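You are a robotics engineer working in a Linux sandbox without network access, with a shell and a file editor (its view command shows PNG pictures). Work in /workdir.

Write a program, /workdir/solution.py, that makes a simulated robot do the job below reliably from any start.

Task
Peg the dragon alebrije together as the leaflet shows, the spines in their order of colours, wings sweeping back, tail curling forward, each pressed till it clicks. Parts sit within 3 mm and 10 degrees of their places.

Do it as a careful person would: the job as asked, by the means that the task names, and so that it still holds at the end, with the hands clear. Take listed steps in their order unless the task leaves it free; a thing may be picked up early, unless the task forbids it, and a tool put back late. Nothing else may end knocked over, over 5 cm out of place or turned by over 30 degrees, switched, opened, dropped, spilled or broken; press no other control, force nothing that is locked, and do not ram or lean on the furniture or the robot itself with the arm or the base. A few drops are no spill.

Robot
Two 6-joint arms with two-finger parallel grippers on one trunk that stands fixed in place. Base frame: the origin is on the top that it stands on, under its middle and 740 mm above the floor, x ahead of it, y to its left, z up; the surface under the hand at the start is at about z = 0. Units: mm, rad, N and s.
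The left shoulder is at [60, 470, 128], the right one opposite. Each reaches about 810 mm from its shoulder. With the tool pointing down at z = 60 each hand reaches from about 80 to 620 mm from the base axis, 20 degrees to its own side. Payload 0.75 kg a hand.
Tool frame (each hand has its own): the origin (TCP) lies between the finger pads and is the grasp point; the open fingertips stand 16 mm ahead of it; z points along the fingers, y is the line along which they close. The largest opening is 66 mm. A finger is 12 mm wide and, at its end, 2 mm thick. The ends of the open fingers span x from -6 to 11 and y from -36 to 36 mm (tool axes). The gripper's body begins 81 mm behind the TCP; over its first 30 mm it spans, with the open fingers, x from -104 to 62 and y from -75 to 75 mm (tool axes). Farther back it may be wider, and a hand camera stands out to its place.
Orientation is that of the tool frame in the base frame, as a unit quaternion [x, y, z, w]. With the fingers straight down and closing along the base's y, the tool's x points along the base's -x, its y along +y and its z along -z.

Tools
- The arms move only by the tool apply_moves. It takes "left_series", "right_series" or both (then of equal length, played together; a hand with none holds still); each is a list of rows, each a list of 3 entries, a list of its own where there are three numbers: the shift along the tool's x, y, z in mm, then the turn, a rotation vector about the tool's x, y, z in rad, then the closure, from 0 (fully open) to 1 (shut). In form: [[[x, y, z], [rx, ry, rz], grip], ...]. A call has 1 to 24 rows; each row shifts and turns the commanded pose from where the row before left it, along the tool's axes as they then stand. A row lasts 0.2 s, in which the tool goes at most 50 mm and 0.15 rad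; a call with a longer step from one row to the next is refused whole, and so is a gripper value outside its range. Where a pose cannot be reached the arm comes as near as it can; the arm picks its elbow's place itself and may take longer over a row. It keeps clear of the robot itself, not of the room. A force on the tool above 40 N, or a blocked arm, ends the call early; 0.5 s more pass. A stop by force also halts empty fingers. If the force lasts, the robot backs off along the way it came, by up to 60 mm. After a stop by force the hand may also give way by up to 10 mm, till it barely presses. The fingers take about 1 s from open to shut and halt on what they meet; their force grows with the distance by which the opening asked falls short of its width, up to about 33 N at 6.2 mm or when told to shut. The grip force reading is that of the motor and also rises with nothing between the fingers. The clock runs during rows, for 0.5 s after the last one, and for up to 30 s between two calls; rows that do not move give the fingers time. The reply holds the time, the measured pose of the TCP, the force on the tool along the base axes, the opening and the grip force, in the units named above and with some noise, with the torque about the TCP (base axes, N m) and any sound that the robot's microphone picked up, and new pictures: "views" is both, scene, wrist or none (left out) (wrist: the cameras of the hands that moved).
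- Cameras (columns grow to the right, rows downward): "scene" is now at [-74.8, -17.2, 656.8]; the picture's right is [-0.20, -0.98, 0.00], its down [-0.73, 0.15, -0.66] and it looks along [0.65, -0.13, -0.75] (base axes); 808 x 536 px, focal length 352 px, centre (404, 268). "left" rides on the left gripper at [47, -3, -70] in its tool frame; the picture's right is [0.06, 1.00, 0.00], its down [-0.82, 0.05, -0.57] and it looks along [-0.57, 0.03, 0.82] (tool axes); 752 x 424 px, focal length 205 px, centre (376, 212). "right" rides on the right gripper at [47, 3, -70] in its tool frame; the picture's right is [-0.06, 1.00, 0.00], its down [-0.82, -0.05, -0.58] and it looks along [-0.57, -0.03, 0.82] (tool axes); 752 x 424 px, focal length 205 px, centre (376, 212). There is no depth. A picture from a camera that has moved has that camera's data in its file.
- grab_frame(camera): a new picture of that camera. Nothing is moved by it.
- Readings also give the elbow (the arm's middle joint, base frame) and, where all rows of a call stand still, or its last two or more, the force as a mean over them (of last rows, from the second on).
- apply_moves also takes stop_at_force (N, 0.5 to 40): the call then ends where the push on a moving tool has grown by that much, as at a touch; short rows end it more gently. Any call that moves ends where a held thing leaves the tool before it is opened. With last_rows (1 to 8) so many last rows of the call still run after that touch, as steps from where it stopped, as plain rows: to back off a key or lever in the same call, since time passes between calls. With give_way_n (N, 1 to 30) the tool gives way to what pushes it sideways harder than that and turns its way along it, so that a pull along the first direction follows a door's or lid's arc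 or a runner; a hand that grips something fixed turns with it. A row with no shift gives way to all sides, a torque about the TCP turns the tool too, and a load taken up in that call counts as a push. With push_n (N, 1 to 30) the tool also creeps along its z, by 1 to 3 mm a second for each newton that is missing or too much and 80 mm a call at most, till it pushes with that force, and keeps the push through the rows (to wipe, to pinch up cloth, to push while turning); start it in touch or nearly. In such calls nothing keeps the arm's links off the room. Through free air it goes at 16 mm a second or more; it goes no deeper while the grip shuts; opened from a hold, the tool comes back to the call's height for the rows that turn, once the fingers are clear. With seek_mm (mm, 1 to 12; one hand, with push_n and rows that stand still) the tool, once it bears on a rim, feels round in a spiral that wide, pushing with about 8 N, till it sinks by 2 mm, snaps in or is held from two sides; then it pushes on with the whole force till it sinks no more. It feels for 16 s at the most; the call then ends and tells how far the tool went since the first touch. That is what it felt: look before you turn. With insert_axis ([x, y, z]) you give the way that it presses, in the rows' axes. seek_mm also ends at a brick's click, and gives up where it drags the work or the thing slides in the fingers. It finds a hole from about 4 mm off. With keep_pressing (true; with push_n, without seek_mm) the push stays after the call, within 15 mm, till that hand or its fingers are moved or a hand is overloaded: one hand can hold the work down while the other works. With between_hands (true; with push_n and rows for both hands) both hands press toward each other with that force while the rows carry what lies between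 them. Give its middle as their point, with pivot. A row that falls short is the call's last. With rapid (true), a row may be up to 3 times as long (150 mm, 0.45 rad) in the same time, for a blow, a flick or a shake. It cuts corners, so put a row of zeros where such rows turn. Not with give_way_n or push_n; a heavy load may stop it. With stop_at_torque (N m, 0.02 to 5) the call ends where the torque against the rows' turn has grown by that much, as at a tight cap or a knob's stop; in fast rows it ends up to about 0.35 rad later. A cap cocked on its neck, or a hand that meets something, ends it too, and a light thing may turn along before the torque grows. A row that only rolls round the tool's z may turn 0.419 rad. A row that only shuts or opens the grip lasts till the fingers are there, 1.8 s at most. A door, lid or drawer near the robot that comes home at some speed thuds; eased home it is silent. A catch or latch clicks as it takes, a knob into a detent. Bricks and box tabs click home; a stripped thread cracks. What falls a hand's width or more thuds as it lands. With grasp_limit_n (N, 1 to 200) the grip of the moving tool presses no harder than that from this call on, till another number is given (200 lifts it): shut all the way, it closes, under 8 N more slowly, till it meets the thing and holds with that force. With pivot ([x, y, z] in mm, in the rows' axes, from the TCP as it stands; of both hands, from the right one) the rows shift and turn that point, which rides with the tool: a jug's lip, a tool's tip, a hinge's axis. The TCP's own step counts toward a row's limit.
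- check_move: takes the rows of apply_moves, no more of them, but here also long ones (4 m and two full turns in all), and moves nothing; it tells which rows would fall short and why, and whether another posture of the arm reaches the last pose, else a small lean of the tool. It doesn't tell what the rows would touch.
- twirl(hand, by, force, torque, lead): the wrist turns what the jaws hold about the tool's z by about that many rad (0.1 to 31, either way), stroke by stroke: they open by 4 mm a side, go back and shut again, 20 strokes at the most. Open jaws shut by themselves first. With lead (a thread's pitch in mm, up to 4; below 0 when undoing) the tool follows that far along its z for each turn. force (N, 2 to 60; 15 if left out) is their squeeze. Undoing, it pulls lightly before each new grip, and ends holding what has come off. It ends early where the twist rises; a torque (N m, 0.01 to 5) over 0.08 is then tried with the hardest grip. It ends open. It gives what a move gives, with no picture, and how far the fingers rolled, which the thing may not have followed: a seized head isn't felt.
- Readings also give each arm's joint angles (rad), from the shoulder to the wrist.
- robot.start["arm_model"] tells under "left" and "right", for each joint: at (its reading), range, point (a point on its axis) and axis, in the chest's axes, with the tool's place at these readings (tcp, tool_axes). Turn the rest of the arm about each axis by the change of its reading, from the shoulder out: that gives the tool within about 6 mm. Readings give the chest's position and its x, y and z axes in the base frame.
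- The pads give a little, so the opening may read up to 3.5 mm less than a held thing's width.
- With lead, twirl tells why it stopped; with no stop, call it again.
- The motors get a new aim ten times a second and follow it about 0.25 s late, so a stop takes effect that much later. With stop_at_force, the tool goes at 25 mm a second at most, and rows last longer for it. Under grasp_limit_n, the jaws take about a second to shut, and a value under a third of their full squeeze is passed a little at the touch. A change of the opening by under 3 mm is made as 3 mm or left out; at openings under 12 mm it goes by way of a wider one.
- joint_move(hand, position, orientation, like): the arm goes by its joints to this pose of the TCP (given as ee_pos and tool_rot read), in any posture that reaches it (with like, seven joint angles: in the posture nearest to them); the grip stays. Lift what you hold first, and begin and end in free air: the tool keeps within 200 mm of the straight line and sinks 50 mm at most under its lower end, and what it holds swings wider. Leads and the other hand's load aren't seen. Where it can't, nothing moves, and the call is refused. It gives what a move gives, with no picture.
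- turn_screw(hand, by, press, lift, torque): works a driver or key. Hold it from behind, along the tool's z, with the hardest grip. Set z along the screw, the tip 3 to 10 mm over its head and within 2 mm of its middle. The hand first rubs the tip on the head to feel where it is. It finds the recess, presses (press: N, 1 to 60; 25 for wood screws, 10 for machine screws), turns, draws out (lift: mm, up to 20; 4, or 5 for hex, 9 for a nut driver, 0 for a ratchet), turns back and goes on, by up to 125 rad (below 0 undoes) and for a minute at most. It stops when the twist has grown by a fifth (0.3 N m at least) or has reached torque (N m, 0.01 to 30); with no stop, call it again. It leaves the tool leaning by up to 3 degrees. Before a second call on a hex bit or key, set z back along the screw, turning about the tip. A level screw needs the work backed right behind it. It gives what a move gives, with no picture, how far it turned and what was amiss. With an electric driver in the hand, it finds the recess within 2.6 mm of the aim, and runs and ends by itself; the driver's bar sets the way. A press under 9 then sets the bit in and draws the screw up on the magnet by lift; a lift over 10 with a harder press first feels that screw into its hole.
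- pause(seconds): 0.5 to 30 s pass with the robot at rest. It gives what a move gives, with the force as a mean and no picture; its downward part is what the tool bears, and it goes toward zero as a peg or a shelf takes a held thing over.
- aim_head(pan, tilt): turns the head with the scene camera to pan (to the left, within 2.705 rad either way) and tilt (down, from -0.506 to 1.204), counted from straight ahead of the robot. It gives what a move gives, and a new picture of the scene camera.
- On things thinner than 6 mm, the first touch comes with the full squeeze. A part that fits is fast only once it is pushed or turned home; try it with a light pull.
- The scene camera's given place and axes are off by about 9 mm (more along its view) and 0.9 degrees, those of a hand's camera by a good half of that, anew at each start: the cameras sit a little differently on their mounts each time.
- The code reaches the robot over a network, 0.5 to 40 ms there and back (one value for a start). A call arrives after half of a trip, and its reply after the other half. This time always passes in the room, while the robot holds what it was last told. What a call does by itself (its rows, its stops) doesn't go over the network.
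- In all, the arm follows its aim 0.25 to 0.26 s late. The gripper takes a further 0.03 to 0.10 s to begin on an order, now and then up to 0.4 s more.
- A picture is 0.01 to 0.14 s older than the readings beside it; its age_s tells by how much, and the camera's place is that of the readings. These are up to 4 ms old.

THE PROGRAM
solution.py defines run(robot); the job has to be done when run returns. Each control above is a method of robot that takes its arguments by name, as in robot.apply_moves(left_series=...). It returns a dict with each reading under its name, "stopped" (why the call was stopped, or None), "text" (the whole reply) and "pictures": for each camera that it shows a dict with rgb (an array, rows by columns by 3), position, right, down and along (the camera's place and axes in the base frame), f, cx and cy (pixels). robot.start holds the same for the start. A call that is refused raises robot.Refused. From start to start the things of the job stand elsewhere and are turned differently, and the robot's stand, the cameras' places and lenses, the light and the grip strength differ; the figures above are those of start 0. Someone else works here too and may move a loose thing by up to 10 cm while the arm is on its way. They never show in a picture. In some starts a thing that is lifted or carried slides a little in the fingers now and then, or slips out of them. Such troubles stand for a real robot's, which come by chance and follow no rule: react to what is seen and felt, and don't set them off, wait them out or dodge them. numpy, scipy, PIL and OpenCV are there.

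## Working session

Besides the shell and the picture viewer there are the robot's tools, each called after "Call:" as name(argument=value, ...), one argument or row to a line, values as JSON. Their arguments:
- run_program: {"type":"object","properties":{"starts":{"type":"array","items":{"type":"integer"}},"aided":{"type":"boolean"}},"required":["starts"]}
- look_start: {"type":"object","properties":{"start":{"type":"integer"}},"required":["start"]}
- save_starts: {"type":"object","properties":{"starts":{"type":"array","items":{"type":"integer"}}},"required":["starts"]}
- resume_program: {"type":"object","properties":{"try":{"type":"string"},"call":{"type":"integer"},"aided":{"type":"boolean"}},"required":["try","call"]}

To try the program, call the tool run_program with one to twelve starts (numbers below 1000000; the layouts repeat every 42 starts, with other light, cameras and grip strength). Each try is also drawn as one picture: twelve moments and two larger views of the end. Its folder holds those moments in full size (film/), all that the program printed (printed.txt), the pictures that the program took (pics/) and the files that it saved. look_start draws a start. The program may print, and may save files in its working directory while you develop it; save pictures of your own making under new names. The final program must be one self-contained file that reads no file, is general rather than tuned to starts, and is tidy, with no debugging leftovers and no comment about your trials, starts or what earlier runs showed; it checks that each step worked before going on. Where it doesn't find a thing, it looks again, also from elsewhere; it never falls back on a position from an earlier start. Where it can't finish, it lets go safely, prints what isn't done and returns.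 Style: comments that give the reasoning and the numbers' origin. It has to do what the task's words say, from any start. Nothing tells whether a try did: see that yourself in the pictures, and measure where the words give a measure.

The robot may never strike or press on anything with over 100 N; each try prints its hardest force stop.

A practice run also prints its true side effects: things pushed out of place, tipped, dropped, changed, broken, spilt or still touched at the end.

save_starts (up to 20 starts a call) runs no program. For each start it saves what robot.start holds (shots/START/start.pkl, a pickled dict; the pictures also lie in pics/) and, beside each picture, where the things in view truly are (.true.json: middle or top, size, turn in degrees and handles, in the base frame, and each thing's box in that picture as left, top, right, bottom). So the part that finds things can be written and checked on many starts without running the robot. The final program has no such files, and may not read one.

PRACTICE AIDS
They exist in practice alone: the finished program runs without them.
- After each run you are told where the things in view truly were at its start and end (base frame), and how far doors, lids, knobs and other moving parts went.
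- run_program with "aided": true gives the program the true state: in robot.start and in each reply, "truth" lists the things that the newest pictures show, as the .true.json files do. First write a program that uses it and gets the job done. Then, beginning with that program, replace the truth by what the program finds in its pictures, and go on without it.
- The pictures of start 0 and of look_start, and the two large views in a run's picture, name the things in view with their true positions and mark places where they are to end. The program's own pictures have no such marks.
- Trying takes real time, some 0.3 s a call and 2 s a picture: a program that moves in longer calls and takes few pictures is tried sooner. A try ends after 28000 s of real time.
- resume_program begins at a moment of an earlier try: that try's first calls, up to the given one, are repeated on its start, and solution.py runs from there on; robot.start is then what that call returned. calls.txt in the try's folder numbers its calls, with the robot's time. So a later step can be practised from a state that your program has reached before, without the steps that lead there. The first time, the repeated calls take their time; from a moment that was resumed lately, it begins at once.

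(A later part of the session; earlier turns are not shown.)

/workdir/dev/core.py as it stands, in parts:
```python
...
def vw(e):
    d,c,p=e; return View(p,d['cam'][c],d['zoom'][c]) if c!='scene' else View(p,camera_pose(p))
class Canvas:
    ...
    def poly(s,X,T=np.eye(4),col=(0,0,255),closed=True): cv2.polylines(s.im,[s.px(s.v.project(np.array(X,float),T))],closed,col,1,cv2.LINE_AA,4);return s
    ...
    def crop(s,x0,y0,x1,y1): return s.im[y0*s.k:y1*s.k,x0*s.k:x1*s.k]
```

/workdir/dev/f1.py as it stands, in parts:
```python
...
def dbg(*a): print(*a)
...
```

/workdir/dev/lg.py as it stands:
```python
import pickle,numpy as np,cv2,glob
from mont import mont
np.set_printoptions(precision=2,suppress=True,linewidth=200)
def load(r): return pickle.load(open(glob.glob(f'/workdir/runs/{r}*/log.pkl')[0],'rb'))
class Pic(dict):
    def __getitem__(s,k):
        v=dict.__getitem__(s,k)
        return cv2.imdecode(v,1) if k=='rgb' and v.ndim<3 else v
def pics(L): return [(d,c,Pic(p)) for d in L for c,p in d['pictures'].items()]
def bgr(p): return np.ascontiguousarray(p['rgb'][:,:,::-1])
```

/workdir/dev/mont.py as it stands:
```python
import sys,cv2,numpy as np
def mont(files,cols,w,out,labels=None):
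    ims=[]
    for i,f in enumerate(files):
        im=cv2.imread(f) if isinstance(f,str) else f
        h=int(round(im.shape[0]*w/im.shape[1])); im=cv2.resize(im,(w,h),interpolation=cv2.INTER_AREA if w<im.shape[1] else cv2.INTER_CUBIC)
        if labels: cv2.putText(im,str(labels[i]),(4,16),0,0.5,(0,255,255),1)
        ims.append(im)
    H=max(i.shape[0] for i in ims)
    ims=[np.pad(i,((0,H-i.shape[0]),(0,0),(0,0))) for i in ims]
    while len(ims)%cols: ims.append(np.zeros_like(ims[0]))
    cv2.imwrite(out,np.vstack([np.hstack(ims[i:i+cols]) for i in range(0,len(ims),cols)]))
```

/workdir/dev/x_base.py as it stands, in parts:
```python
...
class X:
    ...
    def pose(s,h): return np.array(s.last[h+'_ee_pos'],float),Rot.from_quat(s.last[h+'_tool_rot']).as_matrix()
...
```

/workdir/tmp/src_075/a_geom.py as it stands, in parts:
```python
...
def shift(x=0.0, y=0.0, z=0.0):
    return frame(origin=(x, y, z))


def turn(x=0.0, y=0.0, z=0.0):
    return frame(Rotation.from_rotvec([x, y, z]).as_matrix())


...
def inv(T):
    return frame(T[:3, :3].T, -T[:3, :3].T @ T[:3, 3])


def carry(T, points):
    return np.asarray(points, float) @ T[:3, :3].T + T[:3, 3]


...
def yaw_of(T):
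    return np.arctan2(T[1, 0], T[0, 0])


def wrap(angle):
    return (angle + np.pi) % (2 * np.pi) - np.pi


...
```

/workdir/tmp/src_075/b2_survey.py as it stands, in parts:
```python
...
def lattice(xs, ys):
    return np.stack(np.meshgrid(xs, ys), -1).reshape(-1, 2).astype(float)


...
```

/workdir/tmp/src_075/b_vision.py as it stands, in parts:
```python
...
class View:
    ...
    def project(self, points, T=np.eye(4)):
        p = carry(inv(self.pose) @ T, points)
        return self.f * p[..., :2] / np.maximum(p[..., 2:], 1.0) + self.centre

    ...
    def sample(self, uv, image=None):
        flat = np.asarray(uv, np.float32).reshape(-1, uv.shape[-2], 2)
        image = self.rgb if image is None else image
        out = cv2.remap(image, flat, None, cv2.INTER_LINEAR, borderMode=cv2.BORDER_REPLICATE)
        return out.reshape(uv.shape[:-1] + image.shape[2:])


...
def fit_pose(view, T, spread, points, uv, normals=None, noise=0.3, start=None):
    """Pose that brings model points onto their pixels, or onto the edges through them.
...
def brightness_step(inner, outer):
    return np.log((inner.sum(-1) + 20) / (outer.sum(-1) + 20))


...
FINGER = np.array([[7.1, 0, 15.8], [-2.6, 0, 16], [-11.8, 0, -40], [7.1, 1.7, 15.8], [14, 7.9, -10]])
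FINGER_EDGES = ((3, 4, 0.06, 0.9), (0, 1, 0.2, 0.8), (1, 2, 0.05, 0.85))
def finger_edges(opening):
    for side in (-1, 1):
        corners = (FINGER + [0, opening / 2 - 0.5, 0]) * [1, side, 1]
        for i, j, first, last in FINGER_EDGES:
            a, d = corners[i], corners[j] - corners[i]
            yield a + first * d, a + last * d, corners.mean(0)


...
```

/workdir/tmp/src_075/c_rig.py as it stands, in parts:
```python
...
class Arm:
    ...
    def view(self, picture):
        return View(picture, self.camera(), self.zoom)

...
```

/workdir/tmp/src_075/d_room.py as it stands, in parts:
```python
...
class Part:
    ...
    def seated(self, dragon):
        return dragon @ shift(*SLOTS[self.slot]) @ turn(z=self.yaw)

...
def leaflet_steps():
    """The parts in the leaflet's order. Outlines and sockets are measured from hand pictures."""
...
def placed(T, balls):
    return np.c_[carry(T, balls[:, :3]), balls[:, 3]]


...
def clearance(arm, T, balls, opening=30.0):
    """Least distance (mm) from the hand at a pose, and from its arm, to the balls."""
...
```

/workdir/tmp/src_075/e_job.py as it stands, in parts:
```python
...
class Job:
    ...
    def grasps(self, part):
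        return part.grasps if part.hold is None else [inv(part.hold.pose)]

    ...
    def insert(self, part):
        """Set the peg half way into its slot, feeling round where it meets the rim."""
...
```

```bash
cd /workdir; cat src/b_vision.py | head -c 22000; cat src/b2_survey.py
```

```text
# ---------------------------------------------------------------------------
# Pictures
# ---------------------------------------------------------------------------


class View:
    """A picture with the pinhole camera that took it (x right, y down, z ahead)."""

    def __init__(self, picture, pose, zoom=1.0):
        self.rgb = np.asarray(picture["rgb"], np.float32)[..., :3]
        self.pose = pose
        self.f = picture["f"] * zoom
        self.centre = np.array([picture["cx"], picture["cy"]]) - 0.5  # to pixel indices

    def project(self, points, T=np.eye(4)):
        p = carry(inv(self.pose) @ T, points)
        return self.f * p[..., :2] / np.maximum(p[..., 2:], 1.0) + self.centre

    def holds(self, uv, margin=2):
        size = np.array(self.rgb.shape[1::-1])
        return np.all((uv >= margin) & (uv < size - 1 - margin), axis=-1)

    def sample(self, uv, image=None):
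        flat = np.asarray(uv, np.float32).reshape(-1, uv.shape[-2], 2)
        image = self.rgb if image is None else image
        out = cv2.remap(image, flat, None, cv2.INTER_LINEAR, borderMode=cv2.BORDER_REPLICATE)
        return out.reshape(uv.shape[:-1] + image.shape[2:])


def camera_pose(picture):
    axes = np.array([picture["right"], picture["down"], picture["along"]], float).T
    return frame(Rotation.from_matrix(axes).as_matrix(), picture["position"])


def fit_pose(view, T, spread, points, uv, normals=None, noise=0.3, start=None):
    """Pose that brings model points onto their pixels, or onto the edges through them.

    T with its spread (6 standard deviations, in its own axes) is what is expected. Returns the
    pose, each point's miss in px, and the picture's evidence: a 7 x 8 matrix E such that
    |E @ (change of pose, relative change of focal length, 1)| is the misfit in standard deviations.
    """
    def miss(pose, zoom=0.0):
        d = (view.project(points, pose) - view.centre) * (1 + zoom) + view.centre - uv
        return d if normals is None else np.sum(d * normals, axis=1, keepdims=True)

    pose = T if start is None else start
    prior = np.diag(1 / np.asarray(spread, float) ** 2)
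    noise *= max(1.0, len(points) / 40) ** 0.5  # close neighbours share their errors
    for scale in (4, 2.5, 1.5, 1, 0.7, 0.7, None):  # a Cauchy weight (px) that narrows as the fit closes in
        r, J = jacobian(lambda v: miss(pose @ from6(v), v[6]).ravel(), np.zeros(7))
        size = np.linalg.norm(r.reshape(len(points), -1), axis=1)
        weight = np.repeat(1 / (noise * np.hypot(1, size / (scale or 0.7))), len(r) // len(points))
        r, J = weight * r, weight[:, None] * J
        if scale is None:
            return pose, size, np.linalg.qr(np.vstack([np.c_[J, r], np.zeros((8, 8))]), mode="r")[:7]
        J = J[:, :6]
        pose = pose @ from6(-np.linalg.solve(J.T @ J + prior, J.T @ r + prior @ to6(inv(T) @ pose)))


def trace_edge(view, T, a, b, inside, reach, strength):
    """Follow the straight model edge a-b in the picture, at most reach px from its expected place.

    strength(inner colours, outer colours) rates a step from 0 to 1. The line with the best sum
    wins, so wood grain and parts standing in front of the edge do not mislead. Returns the
    model points, their pixels, the edge's normals and the mean rating along the line.
    """
    points = np.linspace(a, b, 60)
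    uv = view.project(points, T)
    keep = view.holds(uv, 4) & (carry(inv(view.pose) @ T, points)[:, 2] > 15)
    length = np.linalg.norm(uv[keep][-1] - uv[keep][0]) if keep.sum() > 5 else 0
    if length < 6:
        return np.zeros((0, 3)), np.zeros((0, 2)), np.zeros((0, 2)), 0.0
    stride = max(1, int(2 * keep.sum() / length))
    points, uv = points[keep][::stride], uv[keep][::stride]
    along = (uv[-1] - uv[0]) / np.linalg.norm(uv[-1] - uv[0])
    normal = np.array([-along[1], along[0]])
    normal *= np.sign(normal @ (uv[0] - view.project(np.array(inside, float), T)))
    steps = np.arange(-2 * int(reach) - 8, 2 * int(reach) + 9)  # half pixels
    colours = view.sample(uv[:, None] + 0.5 * steps[:, None] * normal)
    smooth = ndimage.uniform_filter1d(colours, 3, axis=1)
    rating = strength(smooth[:, :-8], smooth[:, 8:])[:, 4:-4]
    rating = rating * (0.8 + 0.2 * np.tanh(np.abs(smooth[:, 7:-9] - smooth[:, 9:-7]).sum(2) / 60))
    share = (uv - uv[0]) @ along / ((uv[-1] - uv[0]) @ along)
    ends = np.arange(rating.shape[1])
    pairs = np.array([(i, j) for i in ends for j in ends if abs(i - j) <= 4 + 0.25 * length])
    lines = np.rint(pairs[:, :1] * (1 - share) + pairs[:, 1:] * share).astype(int)
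    rows = np.arange(len(uv))
    line = lines[np.argmax(rating[rows, lines].sum(1))]
    # The step lies where the colour is half way from the inner to the outer one.
    window = colours[rows[:, None], line[:, None] + 8 + np.arange(-5, 6)]
    inner, outer = window[:, :2].mean(1), window[:, -2:].mean(1)
    span = outer - inner
    mix = np.einsum("nkc,nc->nk", window - inner[:, None], span) / (np.sum(span ** 2, 1)[:, None] + 1e-6)
    offset = 0.5 * (steps[line + 8] + np.sum(0.5 - np.clip(mix[:, 1:-1], 0, 1), axis=1))
    good = rating[rows, line] > 0.35
    return (points[good], (uv + offset[:, None] * normal)[good], np.tile(normal, (good.sum(), 1)),
            rating[rows, line].mean())


def brightness_step(inner, outer):
    return np.log((inner.sum(-1) + 20) / (outer.sum(-1) + 20))


# Outline of a finger in the tool frame, y counted outward from its gripping face: the tip's
# two inner corners, the end of the far edge, the tip's outer corner, the end of the outer edge.
# Triangulated from hand pictures; it agrees with the stated 12 mm width and 2 mm tip.
FINGER = np.array([[7.1, 0, 15.8], [-2.6, 0, 16], [-11.8, 0, -40], [7.1, 1.7, 15.8], [14, 7.9, -10]])
FINGER_EDGES = ((3, 4, 0.06, 0.9), (0, 1, 0.2, 0.8), (1, 2, 0.05, 0.85))


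def finger_edges(opening):
    for side in (-1, 1):
        corners = (FINGER + [0, opening / 2 - 0.5, 0]) * [1, side, 1]
        for i, j, first, last in FINGER_EDGES:
            a, d = corners[i], corners[j] - corners[i]
            yield a + first * d, a + last * d, corners.mean(0)


def darker_inside(inner, outer):
    return np.clip(-brightness_step(inner, outer) / 0.6, 0, 1) * (inner.max(-1) < 110)


def find_fingers(shots):
    """Pose of the fingers in the tool frame that the camera data name, from (view, opening) pairs.

    The camera's stated place is off by up to about a centimetre, far more than a slot forgives.
    """
    axis = np.arange(-21, 21.1, 1.5)
    tries = np.stack(np.meshgrid(axis, axis, axis), -1).reshape(-1, 3)
    rating = 0
    for view, opening in shots:  # several backgrounds, since a dark one hides the fingers
        soft = cv2.GaussianBlur(view.rgb, (0, 0), 1.5)
        for a, b, inside in finger_edges(opening):
            p, q, c = view.project(np.array([a, b, inside]))
            normal = np.array([p[1] - q[1], q[0] - p[0]]) / np.linalg.norm(q - p)
            normal *= 4 * np.sign(normal @ (p - c))
            uv = view.project(np.linspace(a, b, 5) + tries[:, None])
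            rating += darker_inside(view.sample(uv - normal, soft), view.sample(uv + normal, soft)).mean(1)
    T = shift(*tries[np.argmax(rating)])
    for reach in (8, 3):
        found = [trace_edge(v, T, a, b, c, reach, darker_inside) for v, w in shots for a, b, c in finger_edges(w)]
        found = [f if f[3] > 0.55 else (f[0][:0], f[1][:0], f[2][:0], 0) for f in found]
        clear = np.array([f[3] > 0 for f in found]).reshape(len(shots), -1)
        if not clear.any(0).all():  # each of the six edges has to show in some picture
            return None
        points, uv, normals = (np.concatenate([f[k] for f in found]) for k in range(3))
        T, miss, _ = fit_pose(view, np.eye(4), [6, 6, 6, 0.004, 0.004, 0.004], points, uv, normals, 0.4, T)
    return T if np.mean(miss < 1) > 0.7 else None


# ---------------------------------------------------------------------------
# The drying boards
# ---------------------------------------------------------------------------

BOARD = np.array([[-100, -60, 18], [100, -60, 18], [100, 60, 18], [-100, 60, 18]], float)


def yellowness(rgb):
    """About 0.045 higher on the pale boards than on the oak top, whatever the light and shade."""
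    return np.log(rgb + 8) @ np.array([-0.62, 1.0, -0.38], np.float32)


def wooden(rgb):
    """Whether colours are those of wood, as against the black fingers, the paint and the wall."""
    red, green, blue = np.moveaxis(rgb, -1, 0)
    return (red > np.maximum(green, 60)) & (green > 1.1 * blue) & (blue > 0.35 * red)


def find_holes(view, surround):
    """Centres of small black blobs in a plain ring; surround is a map that is light on that ring."""
    grey, colourful = view.rgb.mean(2), np.ptp(view.rgb, axis=2)
    light = cv2.dilate(cv2.GaussianBlur(surround, (0, 0), 0.8), np.ones((15, 15), np.uint8))
    dark = (grey < 0.5 * light) & (colourful < 0.3 * light) & (light > 70)
    _, labels, boxes, _ = cv2.connectedComponentsWithStats(dark.astype(np.uint8), connectivity=4)
    square, centres = np.ones((3, 3), np.uint8), []
    for label, (x, y, w, h, area) in enumerate(boxes):
        if label == 0 or not 8 <= area <= 1500 or not view.holds(np.array([[x, y], [x + w, y + h]]), 4).all():
            continue
        box = np.s_[y - 4:y + h + 4, x - 4:x + w + 4]
        blob = (labels[box] == label).astype(np.uint8)
        grown = cv2.dilate(blob, square)
        ring = cv2.dilate(grown, square) > grown
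        level = np.median(light[box][blob > 0])
        if np.mean(surround[box][ring] > 0.68 * level) < 0.8 or np.percentile(grey[box][blob > 0], 25) > 0.35 * level:
            continue
        rim, black = np.median(grey[box][ring]), np.percentile(grey[box][blob > 0], 40)
        weight = np.maximum(np.clip((rim - grey[box]) / (rim - black), 0, 1) * grown, cv2.erode(blob, square))
        centres.append(np.array(ndimage.center_of_mass(weight))[::-1] + [x - 4, y - 4])
    return np.array(centres).reshape(-1, 2)


def fit_board(view, T, spread, reach, sockets):
    """Pose of a board from the four edges of its top and its empty sockets, or None where too little is seen."""
    holes = find_holes(view, view.rgb.mean(2))
    inner = np.stack(np.meshgrid(np.linspace(-85, 85, 12), np.linspace(-48, 48, 8), [18]), -1).reshape(-1, 3)
    pose = T
    for reach in (reach, max(3, reach / 3), 3):
        uv = view.project(inner, pose)
        top = view.sample(uv)
        top = top[view.holds(uv) & wooden(top)]  # fingers and parts may hide most of it
        if len(top) < 8:
            return None
        wood, level = np.median(yellowness(top)), np.median(top.sum(1))
        eye = carry(inv(pose), view.pose[:3, 3])
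        found = []
        for a, b in zip(BOARD, np.roll(BOARD, -1, axis=0)):
            side_shows = (eye - a)[:2] @ (a + b)[:2] > 4 * np.linalg.norm((a + b)[:2])

            def strength(inner, outer):
                lighter = np.clip(brightness_step(inner, outer) / 0.2, -0.5, 1)
                paler = np.clip((yellowness(inner) - yellowness(outer)) / 0.035, -0.5, 1)
                # Where the side shows, its lower edge makes a second step, but from a darker tone.
                tone = inner.sum(2) / (inner.sum(2).max(1, keepdims=True) + 1)
                rating = lighter * tone if side_shows else 0.6 * paler + 0.4 * lighter
                limit = np.where(inner[..., 0] > 240, 0.09, 0.035)  # overexposure shifts the colour
                plain = (np.abs(yellowness(inner) - wood) < limit) & (np.abs(yellowness(outer) - wood) < 0.11)
                return rating * plain * (brightness_step(inner, outer) < 1.3) * (inner.sum(2) > 0.4 * level)

            found.append(trace_edge(view, pose, a, b, (0, 0, 18), reach, strength))
        found = [f for f in found if f[3] > 0.15 and len(f[0]) > 6]
        for socket in sockets:  # each counts as much as a short edge, in both directions
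            distance = np.linalg.norm(holes - view.project(np.array([*socket, 18.0]), pose), axis=1)
            if np.any(distance < reach):
                found.append((np.tile([*socket, 18.0], (16, 1)), np.tile(holes[distance.argmin()], (16, 1)),
                              np.tile(np.eye(2), (8, 1))))
        if len(found) < 2:
            return None
        points, uv, normals = (np.concatenate([f[k] for f in found]) for k in range(3))
        pose, miss, evidence = fit_pose(view, T, spread, points, uv, normals, 0.4, pose)
    close = points[miss < 1]
    long_edges, ends = np.sum(np.abs(close[:, 1]) > 59.9), np.sum(np.abs(close[:, 0]) > 99.9)
    on_sockets = len(close) - long_edges - ends
    enough = long_edges + on_sockets / 2 > 15 and ends + on_sockets > 8 and long_edges + ends > 15
    return (pose, evidence) if enough and len(close) > 0.7 * len(points) else None


def stands_out(view, T):
    """How much paler the wood is just inside a board's outline at pose T than just outside it."""
    points = lattice(range(-112, 113, 2), range(-72, 73, 2))
    beyond = np.maximum(np.abs(points[:, 0]) - 100, np.abs(points[:, 1]) - 60)
    uv = view.project(np.c_[points, np.full(len(points), 18)], T)
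    colours = view.sample(uv)
    wood = view.holds(uv) & wooden(colours)
    inside, outside = (yellowness(colours[wood & band]) for band in ((beyond < -3) & (beyond > -12), beyond > 3))
    return np.median(inside) - np.median(outside) if min(len(inside), len(outside)) > 30 else 0.0


# ---------------------------------------------------------------------------
# The dragon's body: origin on the table under its middle, x toward the tail.
# All figures are triangulated from hand pictures and scaled to its 321 x 124 mm.
# ---------------------------------------------------------------------------

SLOTS = np.array([[-38 + 24.5 * k, 0, z] for k, z in enumerate([84.6, 87.2, 87.8, 87.7, 86.8, 85.0, 82.4])]
                 + [[-122, -13.5, 118.9], [-122, 13.5, 118.9], [-86, -20, 122.4], [-86, 20, 122.4],
                    [140, 0, 77.7], [-13.5, -29, 83.7], [-13.5, 29, 83.7]])
# Cross sections: x, half width, height of the ridge. The neck lies between -69 and -58.
SECTIONS = np.array([
    [-160, 12, 104.3], [-143, 21, 111.7], [-122, 29, 119.6], [-90, 33, 124.2], [-76, 32, 122.8],
    [-69, 28, 120.9], [-58, 24, 81.8], [-38, 34, 85.0], [-12, 41, 87.5], [25, 43.5, 88.0],
    [60, 41, 86.9], [90, 36, 84.6], [120, 29, 81.0], [145, 20, 76.9], [158, 13, 72.7]])


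def upper_side(x, y):
    """Points of the dragon's upper side, and whether they lie on its well-measured middle part."""
    width, ridge = (np.interp(x, SECTIONS[:, 0], SECTIONS[:, k]) for k in (1, 2))
    u = np.minimum(np.abs(y) / width, 1)
    z = ridge - width * (np.where(x < -63, 0.05, 0.11) * u ** 2 + 0.3 * u ** 6)
    return np.stack([x, y, z], -1), (u < 0.86) & (np.abs(x) < 157) & ((x < -70) | (x > -56))


def fit_slots(view, T, spread):
    """Pose of the bare dragon from the pattern of its slots, or None."""
    seen = find_holes(view, view.rgb.min(2))  # the slots have cream rings
    if len(seen) < 8:
        return None

    def pair(uv, limit):
        distance = np.linalg.norm(uv[:, None] - seen, axis=2)
        near = distance.min(1) < limit
        return near, seen[distance.argmin(1)[near]]

    tries = [T @ on_table(x, y, a) for x in range(-32, 33, 4) for y in range(-32, 33, 4)
             for a in np.radians(range(-12, 13, 3))]
    uv = np.array([view.project(SLOTS, t) for t in tries])
    rating = np.exp(-(np.linalg.norm(uv[:, :, None] - seen, axis=3).min(2) / 7) ** 2).sum(1)
    best = None
    for index in np.argsort(-rating)[:8]:
        pose = tries[index]
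        for limit in (11, 7, 4):
            near, pixels = pair(view.project(SLOTS, pose), limit)
            if near.sum() < 6:
                break
            pose, miss, evidence = fit_pose(view, T, spread, SLOTS[near], pixels, None, 0.15, pose)
        else:
            count = np.sum(miss < 1)
            if count >= 9 and (best is None or count > best[0]):
                best = count, pose, evidence
    return best and best[1:]


class Paint:
    """The dragon's painted pattern as seen from above, learnt while its slots are still empty.

    Later pictures show few free slots; the pattern still gives the whole pose.
    """
    CELL = 0.7  # mm, about what a pixel of a hand camera covers at work

    def __init__(self):
        self.points, self.valid = upper_side(*self.grid(0))
        self.colour = np.zeros(self.points.shape, np.float32)
        self.weight = np.zeros(self.valid.shape, np.float32)

    def grid(self, border):
        return np.meshgrid(self.CELL * np.arange(-230 - border, 231 + border),
                           self.CELL * np.arange(-60 - border, 61 + border))

    def learn(self, view, T):
        uv = view.project(self.points, T)
        ray = carry(inv(T), view.pose[:3, 3]) - self.points
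        steep = np.clip(ray[..., 2] / np.linalg.norm(ray, axis=2), 0, 1)
        black = cv2.morphologyEx((view.rgb.max(2) < 85).astype(np.uint8), cv2.MORPH_OPEN, np.ones((5, 5)))
        _, labels, boxes, _ = cv2.connectedComponentsWithStats(black)
        fingers = cv2.dilate(black * (boxes[labels, 4] > 2000).astype(np.uint8), np.ones((9, 9)))
        weight = view.holds(uv) * (view.sample(uv, fingers) == 0) * steep ** 10 * (steep > 0.6)
        self.colour += view.sample(uv) * weight[..., None]
        self.weight += weight

    def match(self, view, T, reach):
        """Patches of the pattern, and the pixels where they show within reach mm of pose T."""
        half, border = 10, int(reach / self.CELL) + 1
        pattern = self.colour / (self.weight[..., None] + 1e-9)
        x, y = self.grid(border)
        # The step down at the neck would tear the picture apart, so head and back are unrolled separately.
        unrolled = []
        for low, high in ((-157, -70), (-56, 157)):
            surface = upper_side(np.clip(x, low, high), y)[0]
            surface[..., 0] = x
            uv = view.project(surface, T)
            unrolled.append((uv, view.sample(uv), view.holds(uv, 14)))
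        usable = ndimage.uniform_filter((self.valid & (self.weight > 1e-3)).astype(float), 2 * half + 1) > 0.9
        points, pixels = [], []
        for i in range(half, usable.shape[0] - half, 9):
            for j in range(half, usable.shape[1] - half, 9):
                uv, image, shown = unrolled[int(self.points[i, j, 0] > -63)]
                patch = pattern[i - half:i + half + 1, j - half:j + half + 1]
                if not usable[i, j] or not shown[i + border, j + border] or patch.std((0, 1)).max() < 25:
                    continue
                size = half + 2 * border + 1
                score = cv2.matchTemplate(image[i - half:i + size, j - half:j + size], patch, cv2.TM_CCOEFF_NORMED)
                r, c = np.unravel_index(np.argmax(score), score.shape)
                if score[r, c] < 0.8 or not (0 < r < 2 * border and 0 < c < 2 * border):
                    continue
                peak = [k + 0.5 * (s[0] - s[2]) / (s[0] - 2 * s[1] + s[2] - 1e-9)
                        for k, s in ((i + r, score[r - 1:r + 2, c]), (j + c, score[r, c - 1:c + 2]))]
                points.append(self.points[i, j])
                pixels.append([ndimage.map_coordinates(uv[..., k], np.array(peak)[:, None], order=1)[0] for k in (0, 1)])
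        return np.array(points).reshape(-1, 3), np.array(pixels).reshape(-1, 2)

    def fit(self, view, T, spread, reach):
        pose = T
        for reach in (reach, 4, 2):
            points, pixels = self.match(view, pose, reach)
            if len(points) < 10:
                return None
            if reach > 4:  # start from the shift that most patches agree on
                moved = pixels - view.project(points, pose)
                agree = np.linalg.norm(moved[:, None] - moved, axis=2) < 0.5 * reach
                chosen = agree[np.argmax(agree.sum(1))]
                points, pixels = points[chosen], pixels[chosen]
            pose, miss, evidence = fit_pose(view, T, spread, points, pixels, None, 0.4, pose)
        # The rings along the back all look alike, so only patches off that row vouch for the place.
        telling = (np.abs(points[:, 1]) > 11) | (np.abs(points[:, 0] - 36) > 88)
        return (pose, evidence) if np.mean(miss < 1.2) > 0.6 and np.sum(miss[telling] < 1.2) > 10 else None


# ---------------------------------------------------------------------------
# Finding things anywhere on the table, to about 2 cm
# ---------------------------------------------------------------------------

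OAK = np.array([150.0, 117.0, 78.0])  # the top's colour in plain light
HUES = {"red": 356, "orange": 21, "yellow": 45, "green": 118, "blue": 226, "purple": 280, "pink": 333}


def lattice(xs, ys):
    return np.stack(np.meshgrid(xs, ys), -1).reshape(-1, 2).astype(float)


def ramp(value, low, high):
    return np.clip((value - low) / (high - low), 0, 1)


class Cues:
    """Maps of a picture, each from 0 to 1, with the colour cast taken out by way of the table top."""

    def __init__(self, view):
        uv = view.project(np.pad(lattice(range(100, 520, 6), range(-520, 520, 6)), ((0, 0), (0, 1))))
        top = view.sample(uv[view.holds(uv)])
        like_oak = (top[:, 0] > 1.1 * top[:, 1]) & (top[:, 1] > 1.15 * top[:, 2]) & (top[:, 2] > 0.35 * top[:, 0])
        rgb = view.rgb * np.float32(OAK / (np.median(top[like_oak], 0) if like_oak.sum() > 50 else OAK))
        self.hue, self.saturation, value = cv2.split(cv2.cvtColor(rgb / 255, cv2.COLOR_RGB2HSV))
        self.lit = lit = ramp(value, 0.22, 0.32)  # the arms are darker than that
        # Wood has a hue of 33 degrees and a saturation under 0.62.
        needed = np.where(self.hue_off(36) < 26, 0.68, 0.33)
        self.paint = lit * ramp(self.saturation - needed, -0.06, 0.06)
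        self.teal = self.paint * ramp(self.hue_off(184), 30, 18)
        self.paper = ramp(value, 0.45, 0.55) * ramp(self.saturation, 0.25, 0.17)
        self.wood = lit * (1 - self.paint) * ramp(self.saturation, 0.25, 0.33)
        pale = ramp(cv2.GaussianBlur(yellowness(rgb), (0, 0), 0.8) - yellowness(OAK), 0.008, 0.035)
        self.board = self.wood * pale + 0.5 * (1 - self.wood)  # what is not wood may hide either

    def hue_off(self, hue):
        return np.abs((self.hue - hue + 180) % 360 - 180)


def search(view, layers, around, within, swing, cell=4.0, plane=np.eye(4)):
    """Best place for a flat template, so many mm and rad from a pose, and its rating.

    Each layer is (cue map, height, points, weight): the mean of the cue at these points counts so much.
    """
    radius = int(max(np.linalg.norm(points, axis=1).max() for _, _, points, _ in layers) / cell) + 1
    steps = cell * np.arange(-int(within / cell) - radius, int(within / cell) + radius + 1)
    x, y = np.meshgrid(around[0, 3] + steps, around[1, 3] + steps)
    maps = []
    for cue, height, _, _ in layers:
        uv = view.project(np.stack([x, y, np.full_like(x, height)], -1), plane)
        maps.append(view.sample(uv, cv2.GaussianBlur(np.float32(cue), (0, 0), 0.8)) * view.holds(uv))
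    best = -np.inf, None
    for yaw in yaw_of(around) + np.arange(-swing, swing, 0.06):
        rating = 0
        for image, (_, _, points, weight) in zip(maps, layers):
            kernel = np.zeros((2 * radius + 1, 2 * radius + 1), np.float32)
            columns, rows = (np.rint(points @ turn(z=yaw)[:2, :2].T / cell).astype(int) + radius).T
            np.add.at(kernel, (rows, columns), weight / len(points))
            rating = rating + cv2.matchTemplate(image, kernel, cv2.TM_CCORR)
        i, j = np.unravel_index(np.argmax(rating), rating.shape)
        if rating[i, j] > best[0]:
            best = rating[i, j], on_table(x[0, j + radius], y[i + radius, 0], wrap(yaw))
    return best


def dragon_template(cues):
    points = lattice(range(-184, 185, 4), range(-72, 73, 4))
    x, y = points.T
    beyond = np.hypot(np.maximum(np.abs(y) - np.interp(x, *SECTIONS[:, :2].T), 0), np.maximum(np.abs(x) - 158, 0))
    head, inside, outside = x < -63, beyond == 0, (beyond > 10) & (beyond < 26)
    # Teal is the ground; the dots and the mounted parts are other paint close to it. The slots have cream rings.
    teal, paint = (cv2.morphologyEx(np.float32(cue), cv2.MORPH_CLOSE, np.ones((7, 7))) for cue in (cues.teal, cues.paint))
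    patches = cv2.morphologyEx(np.float32(cues.teal), cv2.MORPH_OPEN, np.ones((2, 2)))
    skin, cream = np.minimum(paint, cv2.dilate(patches, np.ones((15, 15)))), ramp(cues.saturation, 0.4, 0.25) * teal
    return [(skin, 100, points[head & inside], 0.35), (skin, 65, points[~head & inside], 0.65),
            (skin, 100, points[head & outside], -0.25), (skin, 65, points[~head & outside], -0.35),
            (cream, 120, SLOTS[7:11, :2], 0.15), (cream, 86, SLOTS[:7, :2], 0.15)]


def board_template(cues, standing):
    """The pale top and the paint of the parts that still stand on it, given as points of the board's frame."""
    points = lattice(range(-124, 125, 4), range(-84, 85, 4))
    beyond = np.maximum(np.abs(points[:, 0]) - 100, np.abs(points[:, 1]) - 60)
    layers = [(cues.board, 12, points[beyond < -2], 1.0), (cues.board, 12, points[beyond > 6], -1.0)]
    for height in np.unique(standing[:, 2]):
        level = standing[standing[:, 2] == height, :2]
        layers.append((cues.paint * (1 - cues.teal), height, level, 0.4 * len(level) / len(standing)))
    return layers


def leaflet_template(cues):
    """The sheet's foot, 420 mm long; the frame lies on its middle, with y away from the robot."""
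    beside = np.r_[lattice(range(-250, -221, 4), range(0, 40, 4)), lattice(range(222, 251, 4), range(0, 40, 4))]
    return [(cues.wood, 20, lattice(range(-204, 205, 4), range(-4, 30, 4)), -0.6),
            (cues.paper, 20, lattice(range(-204, 205, 4), range(-4, 30, 4)), 0.6),
            (cues.paper, 0, lattice(range(-204, 205, 4), range(-30, -4, 4)), -0.6), (cues.paper, 0, beside, -0.4)]
```

View /workdir/tmp/m.png

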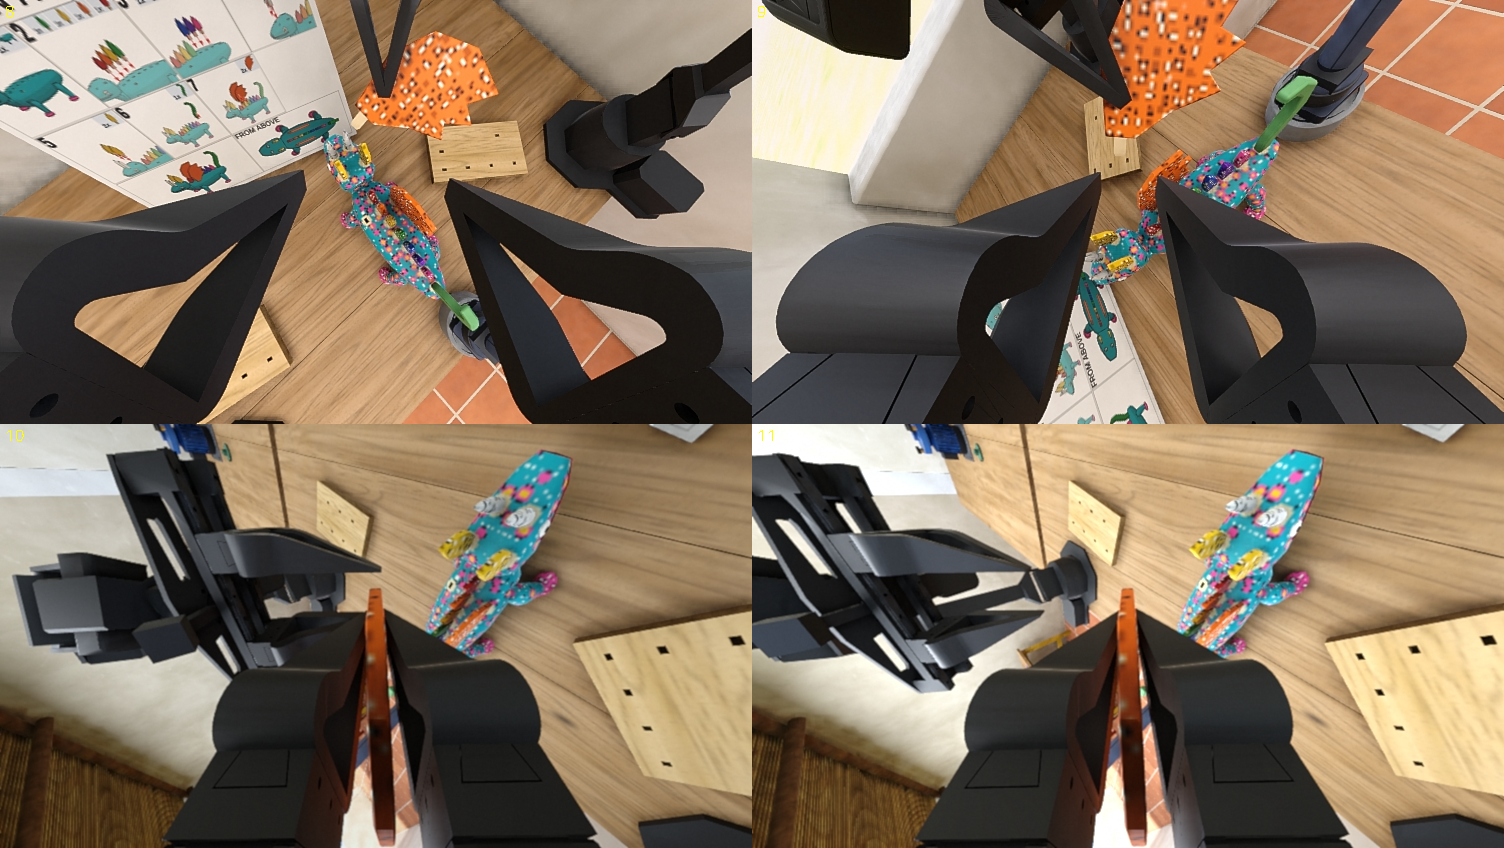

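```bash
cd /workdir; grep -n -A32 "def persist" tmp/src_068/e_job.py | head -60; grep -n -A22 "def put_back" tmp/src_068/e_job.py; grep -h TROUBLE runs/0{47,52,56,67}_*/dbg.txt | sed 's/^\[[0-9 ]*\] //' | sed -E 's/(red|orange|yellow|green|blue|purple|pink) spine/spine/' | cut -c1-90 | sort | uniq -c | sort -rn | head -20
```

```text
684:    def persist(self, part):
685-        """Mount a part, taking it up again after each trouble."""
686-        for attempt in range(6):
687-            dbg('=====', part.name, part.state)
688-            try:
689-                if attempt:
690-                    self.recover()
691-                if attempt == 3 and part.state == "hand":  # a fresh grip shows anew how the part lies
692-                    self.put_back(part)
693-                if part.state not in ("home", "lost"):
694-                    self.mount(part)
695-                return
696-            except Trouble as trouble:
697-                print(f"{part.name}: {trouble}")
698-                dbg('TROUBLE', trouble)
699-
700-    def assemble(self):
701-        """The order is binding, so the work ends at a part that cannot be mounted."""
702-        self.prepare()
703-        for part in self.parts:
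704-            self.persist(part)
705-            if part.state != "home":
706-                return
707-
708-    def let_go(self):
709-        for part in self.parts:
710-            if part.state == "hand":
711-                self.put_back(part)
712-
713-    def work(self):
714-        for step in (self.assemble, self.let_go, self.get_clear):
715-            try:
716-                step()
612:    def put_back(self, part):
613-        """Stand the part in its socket again; failing that, let go of it just over the board."""
614-        arm = self.arm_for(part)
615-        try:
616-            self.insert(part, part.board, part.standing)
617-            state = "board"
618-        except Trouble:
619-            self.travel(arm, shift(z=PEG + 4) @ part.standing(self.rig.place(part.board)) @ inv(part.hold.pose))
620-            state = "lost"
621-        arm.open_to(part.opening)
622-        part.state, part.hold = state, None
623-        arm.rise(100)
624-
625-    def hold_down(self, wanted):
626-        """Begin or end pressing the rump onto the table with the left fingertips."""
627-        arm = self.left
628-        if wanted and not self.holding:
629-            self.park(self.right)
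630-            arm.open_to(16)
631-            self.approach(arm, "dragon", lambda: shift(z=60) @ self.rig.place("dragon") @ BACK)
632-            arm.move(shift(z=25) @ self.rig.place("dragon") @ BACK)
633-            arm.hover(shift(z=8) @ self.rig.place("dragon") @ BACK, np.zeros(3), 2)
634-            self.holding = True
      5 TROUBLE the wing is not between the fingers
      2 TROUBLE the left arm was stopped (stopped in row 6 (left hand): the force on the tool pass
      1 TROUBLE the wing has slipped out
      1 TROUBLE the wing did not find its hole in the dragon
      1 TROUBLE the right camera did not make out its fingers, its board and the dragon
      1 TROUBLE the right arm was stopped (stopped in row 5 (right hand): the held thing left the 
      1 TROUBLE the right arm was stopped (stopped in row 5 (right hand): the force on the tool pa
      1 TROUBLE the left camera did not make out its fingers, its board and the dragon
      1 TROUBLE the dragon is not where it was
      1 TROUBLE the board came up with the wing
```

```bash
cd /workdir; python3 - <<'E'
s=open('src/b_vision.py').read()
old=s[s.index("def finger_edges(opening):"):s.index("    T = shift(*tries[np.argmax(rating)])")]
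new='''def finger_edges(opening, sides=(-1, 1)):
    for side in sides:
        corners = (FINGER + [0, opening / 2 - 0.5, 0]) * [1, side, 1]
        for i, j, first, last in FINGER_EDGES:
            a, d = corners[i], corners[j] - corners[i]
            yield a + first * d, a + last * d, corners.mean(0)


def darker_inside(inner, outer):
    return np.clip(-brightness_step(inner, outer) / 0.6, 0, 1) * (inner.max(-1) < 110)


def rate_fingers(view, T, edges, shifts, width):
    """For each shift of the tool pose T, how much darker it is so many px inside the edges than outside."""
    soft, rating = cv2.GaussianBlur(view.rgb, (0, 0), 0.375 * width), 0
    for a, b, inside in edges:
        p, q, c = view.project(np.array([a, b, inside]), T)
        normal = np.array([p[1] - q[1], q[0] - p[0]]) / np.linalg.norm(q - p)
        normal *= width * np.sign(normal @ (p - c))
        uv = view.project(np.linspace(a, b, 5) + shifts[:, None], T)
        rating += darker_inside(view.sample(uv - normal, soft), view.sample(uv + normal, soft)).mean(1)
    return rating


def other_hand(view, T, opening):
    """Pose of the other hand, at about T, from the side view of its near finger. The hands disagree by some 5 mm."""
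    shifts = np.insert(lattice(*[np.arange(-9, 9.1, 0.5)] * 2), 1, 0, axis=1)
    rating = rate_fingers(view, T, finger_edges(opening, [np.sign(carry(inv(T), view.pose[:3, 3])[1])]), shifts, 1.5)
    dbg('  finger', rating.max(), shifts[rating > rating.max() - 0.2].mean(0), shifts[rating > rating.max() - 0.2].std(0))
    return T @ shift(*shifts[rating > rating.max() - 0.2].mean(0)) if rating.max() > 2 else T


def find_fingers(shots):
    """Pose of the fingers in the tool frame that the camera data name, from (view, opening) pairs.

    The camera's stated place is off by up to about a centimetre, far more than a slot forgives.
    """
    axis = np.arange(-21, 21.1, 1.5)
    tries = np.stack(np.meshgrid(axis, axis, axis), -1).reshape(-1, 3)
    # Several backgrounds are needed, since a dark one hides the fingers.
    rating = sum(rate_fingers(view, np.eye(4), finger_edges(opening), tries, 4) for view, opening in shots)
'''
s=s.replace(old,new)
s=s.replace("T, miss, _ = fit_pose(view, np.eye(4), [6, 6, 6, 0.004","T, miss, _ = fit_pose(shots[-1][0], np.eye(4), [6, 6, 6, 0.004")
open('src/b_vision.py','w').write(s)
E
cat dev/core.py | head -60; cat dev/f1.py | head -30
```

```text
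import glob
for _f in sorted(glob.glob('/workdir/src/[a-z]*_*.py'),key=lambda f:f.replace('_','0')): exec(compile(open(_f).read(),_f,'exec'))
import pickle,time
from mont import mont
from lg import load,pics,bgr
def readpose(d,h): return frame(Rotation.from_quat(d[h+'_tool_rot']).as_matrix(),d[h+'_ee_pos'])
def d6(T): v=to6(T); v[3:]=np.degrees(v[3:]); return v
def vw(e):
    d,c,p=e; return View(p,d['cam'][c],d['zoom'][c]) if c!='scene' else View(p,camera_pose(p))
class Canvas:
    def __init__(s,v,k=2): s.k=k;s.v=v;s.im=cv2.resize(np.ascontiguousarray(v.rgb[...,::-1]).astype(np.uint8),None,fx=k,fy=k,interpolation=cv2.INTER_CUBIC)
    def px(s,uv): return np.rint(((np.array(uv)+.5)*s.k-.5)*16).astype(np.int32)
    def poly(s,X,T=np.eye(4),col=(0,0,255),closed=True): cv2.polylines(s.im,[s.px(s.v.project(np.array(X,float),T))],closed,col,1,cv2.LINE_AA,4);return s
    def dots(s,uv,col=(0,255,0),r=1):
        for p in s.px(uv): cv2.circle(s.im,(int(p[0]),int(p[1])),r*16,col,-1,cv2.LINE_AA,4)
        return s
    def crop(s,x0,y0,x1,y1): return s.im[y0*s.k:y1*s.k,x0*s.k:x1*s.k]
from core import *
import core
def dbg(*a): print(*a)
core.dbg=dbg
L=load('067_start1042');P=pics(L)
part=leaflet_steps()[-1];d=P[118][0]
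D=on_table(*d['state'][30:33]);parts=leaflet_steps()[:-1]
known=np.concatenate([placed(D,DRAGON)]+[placed(p.seated(D),p.balls) for p in parts])
ims=[];F=[]
for i in(118,117,120):
    v=vw(P[i]);t=time.time();f=Face(v,part,known);r,T=f.find(shift(300,0,6),560);F.append(f)
    print(i,round(r,2),carry(T,[29,0,39]).round(),round(time.time()-t,1))
    ims.append(cv2.cvtColor((f.map*255).astype(np.uint8),cv2.COLOR_GRAY2BGR)[:424,:752])
t=time.time();T=fit_faces([F[2],F[1]],shift(393,-179),50,range(4,25,5));print(carry(T,[29,0,39]).round(1),np.degrees(np.arccos(T[2,2])),np.degrees(yaw_of(T)),time.time()-t)
c=Canvas(F[1].view,4)
for y in(-3.5,3.5): c.poly(part.rim[::10]+[0,y,0],T,(255,0,0))
ims.append(cv2.resize(c.crop(360,0,650,164),(752,424)))
mont(ims,2,640,'/workdir/tmp/m.png',[118,117,120,0])
```

```bash
cd /workdir/dev; cat > f2.py <<'E'
from core import *
import core,sys
def dbg(*a): print(*a)
core.dbg=dbg
L=load(sys.argv[1]);P=pics(L);ims=[]
for i in map(int,sys.argv[2:]):
    d,c,p=P[i];o='left' if c=='right' else 'right';v=vw(P[i]);T0=d['tool'][o];w=d[o+'_grip_width']
    T=other_hand(v,T0,w);cv=Canvas(v,4)
    for X,col in((T0,(255,0,0)),(T,(0,255,0))):
        for a,b,_ in finger_edges(w,[np.sign(carry(inv(T),v.pose[:3,3])[1])]): cv.poly([a,b],X,col,False)
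    u=v.project(T[:3,3]).astype(int);x0=max(u[0]-90,0);y0=max(u[1]-80,0);ims.append(cv.crop(x0,y0,x0+180,y0+150))
mont(ims,3,500,'/workdir/tmp/m.png',sys.argv[2:])
E
python3 f2.py 077_start1048 8 9
```

```text
  finger 2.2190626 [-1.1   0.    2.65] [0.37 0.   0.55]
  finger 2.2087917 [-1.3  0.   2.9] [0.24 0.   0.37]
```

View /workdir/tmp/m.png

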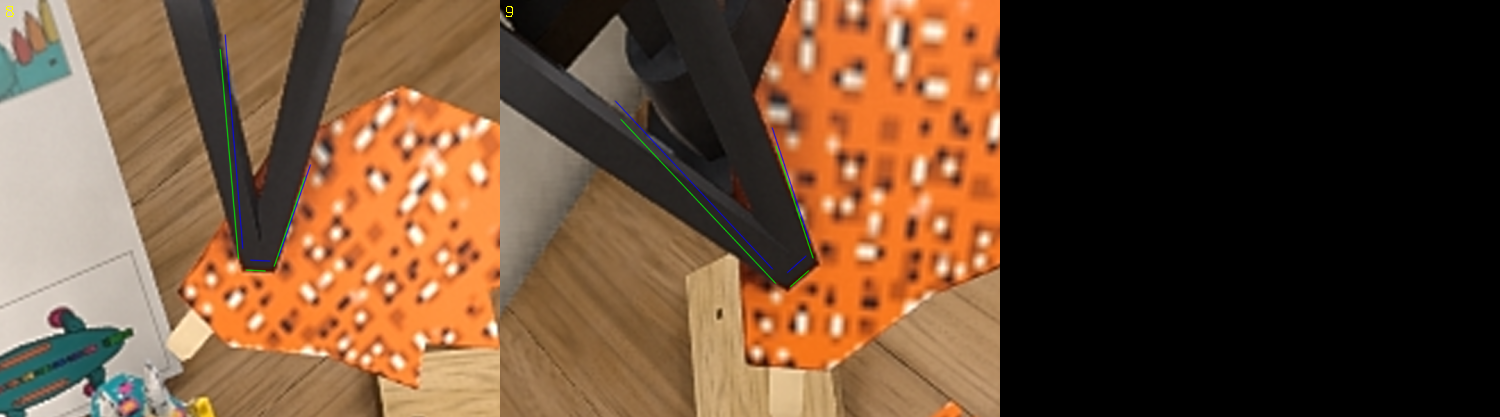

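```bash
cd /workdir; python3 - <<'E'
s=open('src/b_vision.py').read()
s=s.replace("def finger_edges(opening, sides=(-1, 1)):\n    for side in sides:","def finger_edges(opening):\n    for side in (-1, 1):")
old=s[s.index("def other_hand("):s.index("def find_fingers(")]
new='''def other_hand(view, T, opening):
    """Pose of the other hand, expected at T, from the V that its near finger shows. The hands disagree by some 5 mm."""
    half = (FINGER[[4, 3]] + [0, opening / 2, 0]) * [1, np.sign(carry(inv(T), view.pose[:3, 3])[1]), 1]
    corners = np.r_[half, [4.5, 0, 0] + half[::-1] * [-1, 1, 1]]
    edges = [(0.9 * a + 0.1 * b, 0.1 * a + 0.9 * b, corners.mean(0)) for a, b in zip(corners, corners[1:])]
    shifts = np.insert(lattice(*[np.arange(-10, 10.1, 0.5)] * 2), 1, 0, axis=1)
    rating = rate_fingers(view, T, edges, shifts, 1.5)
    dbg('  finger', rating.max(), shifts[rating > rating.max() - 0.2].mean(0), shifts[rating > rating.max() - 0.2].std(0))
    return T @ shift(*shifts[rating > rating.max() - 0.2].mean(0)) if rating.max() > 1.8 else T


'''
s=s.replace(old,new)
open('src/b_vision.py','w').write(s)
E
cd dev; sed -i 's/for a,b,_ in finger_edges.*/cv.poly((np.array([[14,7.9,-10],[7.1,1.7,15.8],[-2.6,1.7,15.8],[-9.5,7.9,-10]])+[0,w\/2,0])*[1,np.sign(carry(inv(T),v.pose[:3,3])[1]),1],X,col,False)/' f2.py; python3 f2.py 077_start1048 8 9
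```

```text
  finger 2.6570277 [-1.3  0.   2.6] [0.24 0.   0.37]
  finger 2.4016287 [-1.3  0.   3. ] [0.24 0.   0.45]
```

View /workdir/tmp/m.png

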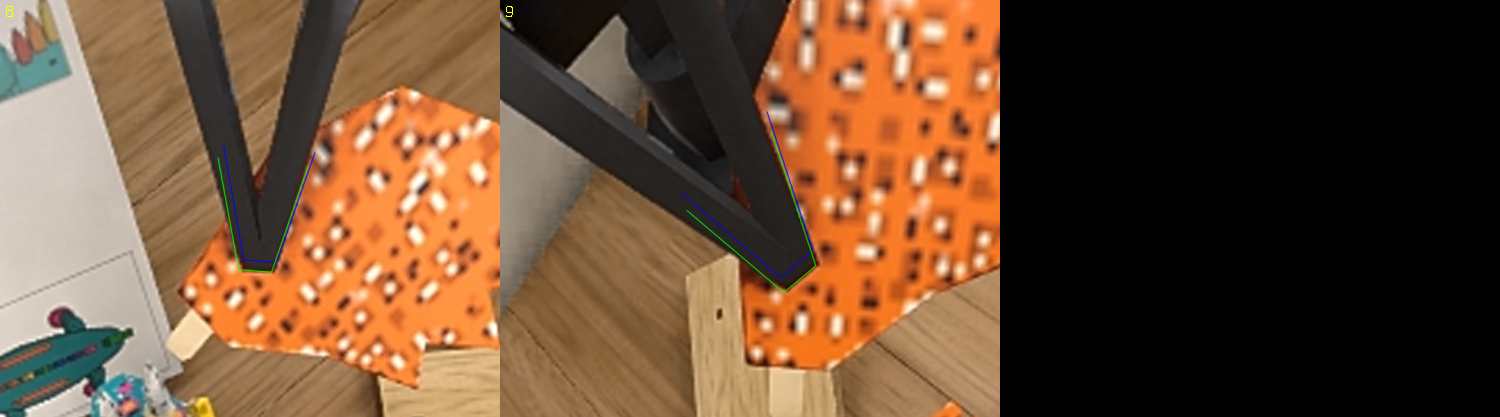

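```bash
cd /workdir/dev; cat > sw.py <<'E'
from core import *
import re,sys,core
core.dbg=lambda *a:None
parts=leaflet_steps()
class A:
    def links(s,T): return np.array([[0,0,5000],[0,0,6000.]])
def room(k,g,sl):
    p=parts[k];first=inv(p.grasps[g]);pad=carry(inv(first),[2.5,0,14])
    pose=first@shift(*pad-[0,0,sl[0]])@turn(0,np.radians(sl[1]))@shift(*-pad)
    balls=np.concatenate([placed(q.seated(np.eye(4)),q.balls) for q in parts[:k]])
    return clearance(A(),p.seated(np.eye(4))@inv(pose),balls,p.thickness)
for k in(11,12,13):
    for g in(0,1): print(k,g,[round(room(k,g,s),1) for s in((0,0),(2,3),(3,6),(4,9),(5,12),(5.5,18),(10,10),(8,-10))])
for f in sorted(glob.glob('../runs/0[4-6][0-9]_*/dbg.txt')):
    if f.split('/')[2][:3] not in('047','052','056','067'): continue
    t=open(f).read();segs=re.split(r'\[\d+ \d+\] ===== ',t)[1:]
    L=None
    for s in segs:
        if not s.startswith(('wing','tail')): continue
        h=re.findall(r'held ([\d.-]+) \[\s*([\d.-]+)\s+([\d.-]+)\s*\]',s)
        if h and float(h[-1][2])>5.5:
            n=int(re.findall(r'\[(\d+) \d+\] +closed',s)[0]) if 'closed' in s else 0
            if L is None: L=pickle.load(open(f.replace('dbg.txt','log.pkl'),'rb'))
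            d=[d for d in L if d['n']==n]
            g=d and round(np.degrees(wrap(yaw_of(d[0]['tool']['right'])-d[0]['state'][38]-np.pi)))
            print(f.split('/')[2],s[:4],h[-1],'grasp',g,'pecks',s.count('PECK'),'snap' in s)
E
python3 sw.py | head -c 3500
```

```text
11 0 [np.float64(7.4), np.float64(7.2), np.float64(6.2), np.float64(5.1), np.float64(4.0), np.float64(0.7), np.float64(10.1), np.float64(17.9)]
11 1 [np.float64(8.0), np.float64(8.2), np.float64(8.2), np.float64(7.9), np.float64(7.2), np.float64(4.2), np.float64(10.0), np.float64(14.0)]
12 0 [np.float64(-3.5), np.float64(-3.4), np.float64(-1.2), np.float64(-1.3), np.float64(-3.5), np.float64(-3.5), np.float64(3.5), np.float64(-3.1)]
12 1 [np.float64(-3.5), np.float64(-1.0), np.float64(1.4), np.float64(3.9), np.float64(5.3), np.float64(4.3), np.float64(8.5), np.float64(-0.7)]
13 0 [np.float64(-3.5), np.float64(-3.4), np.float64(-1.2), np.float64(-1.3), np.float64(-3.5), np.float64(-3.5), np.float64(3.5), np.float64(-3.1)]
13 1 [np.float64(-3.5), np.float64(-1.0), np.float64(1.4), np.float64(3.9), np.float64(5.3), np.float64(4.3), np.float64(8.5), np.float64(-0.7)]
047_start6 wing ('0.88', '1.', '5.73') grasp 0 pecks 1 True
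067_start1009 tail ('0.94', '4.5', '5.73') grasp 0 pecks 2 True
067_start1042 tail ('0.91', '5.5', '10.31') grasp 0 pecks 1 True
067_start1045 wing ('0.9', '0.5', '9.17') grasp 0 pecks 1 True
067_start1047 tail ('0.93', '2.5', '5.73') grasp 0 pecks 1 True
067_start1048 wing ('0.46', '5.5', '18.34') grasp 180 pecks 14 False
067_start1048 wing ('0.42', '5.5', '18.34') grasp [] pecks 14 True
```

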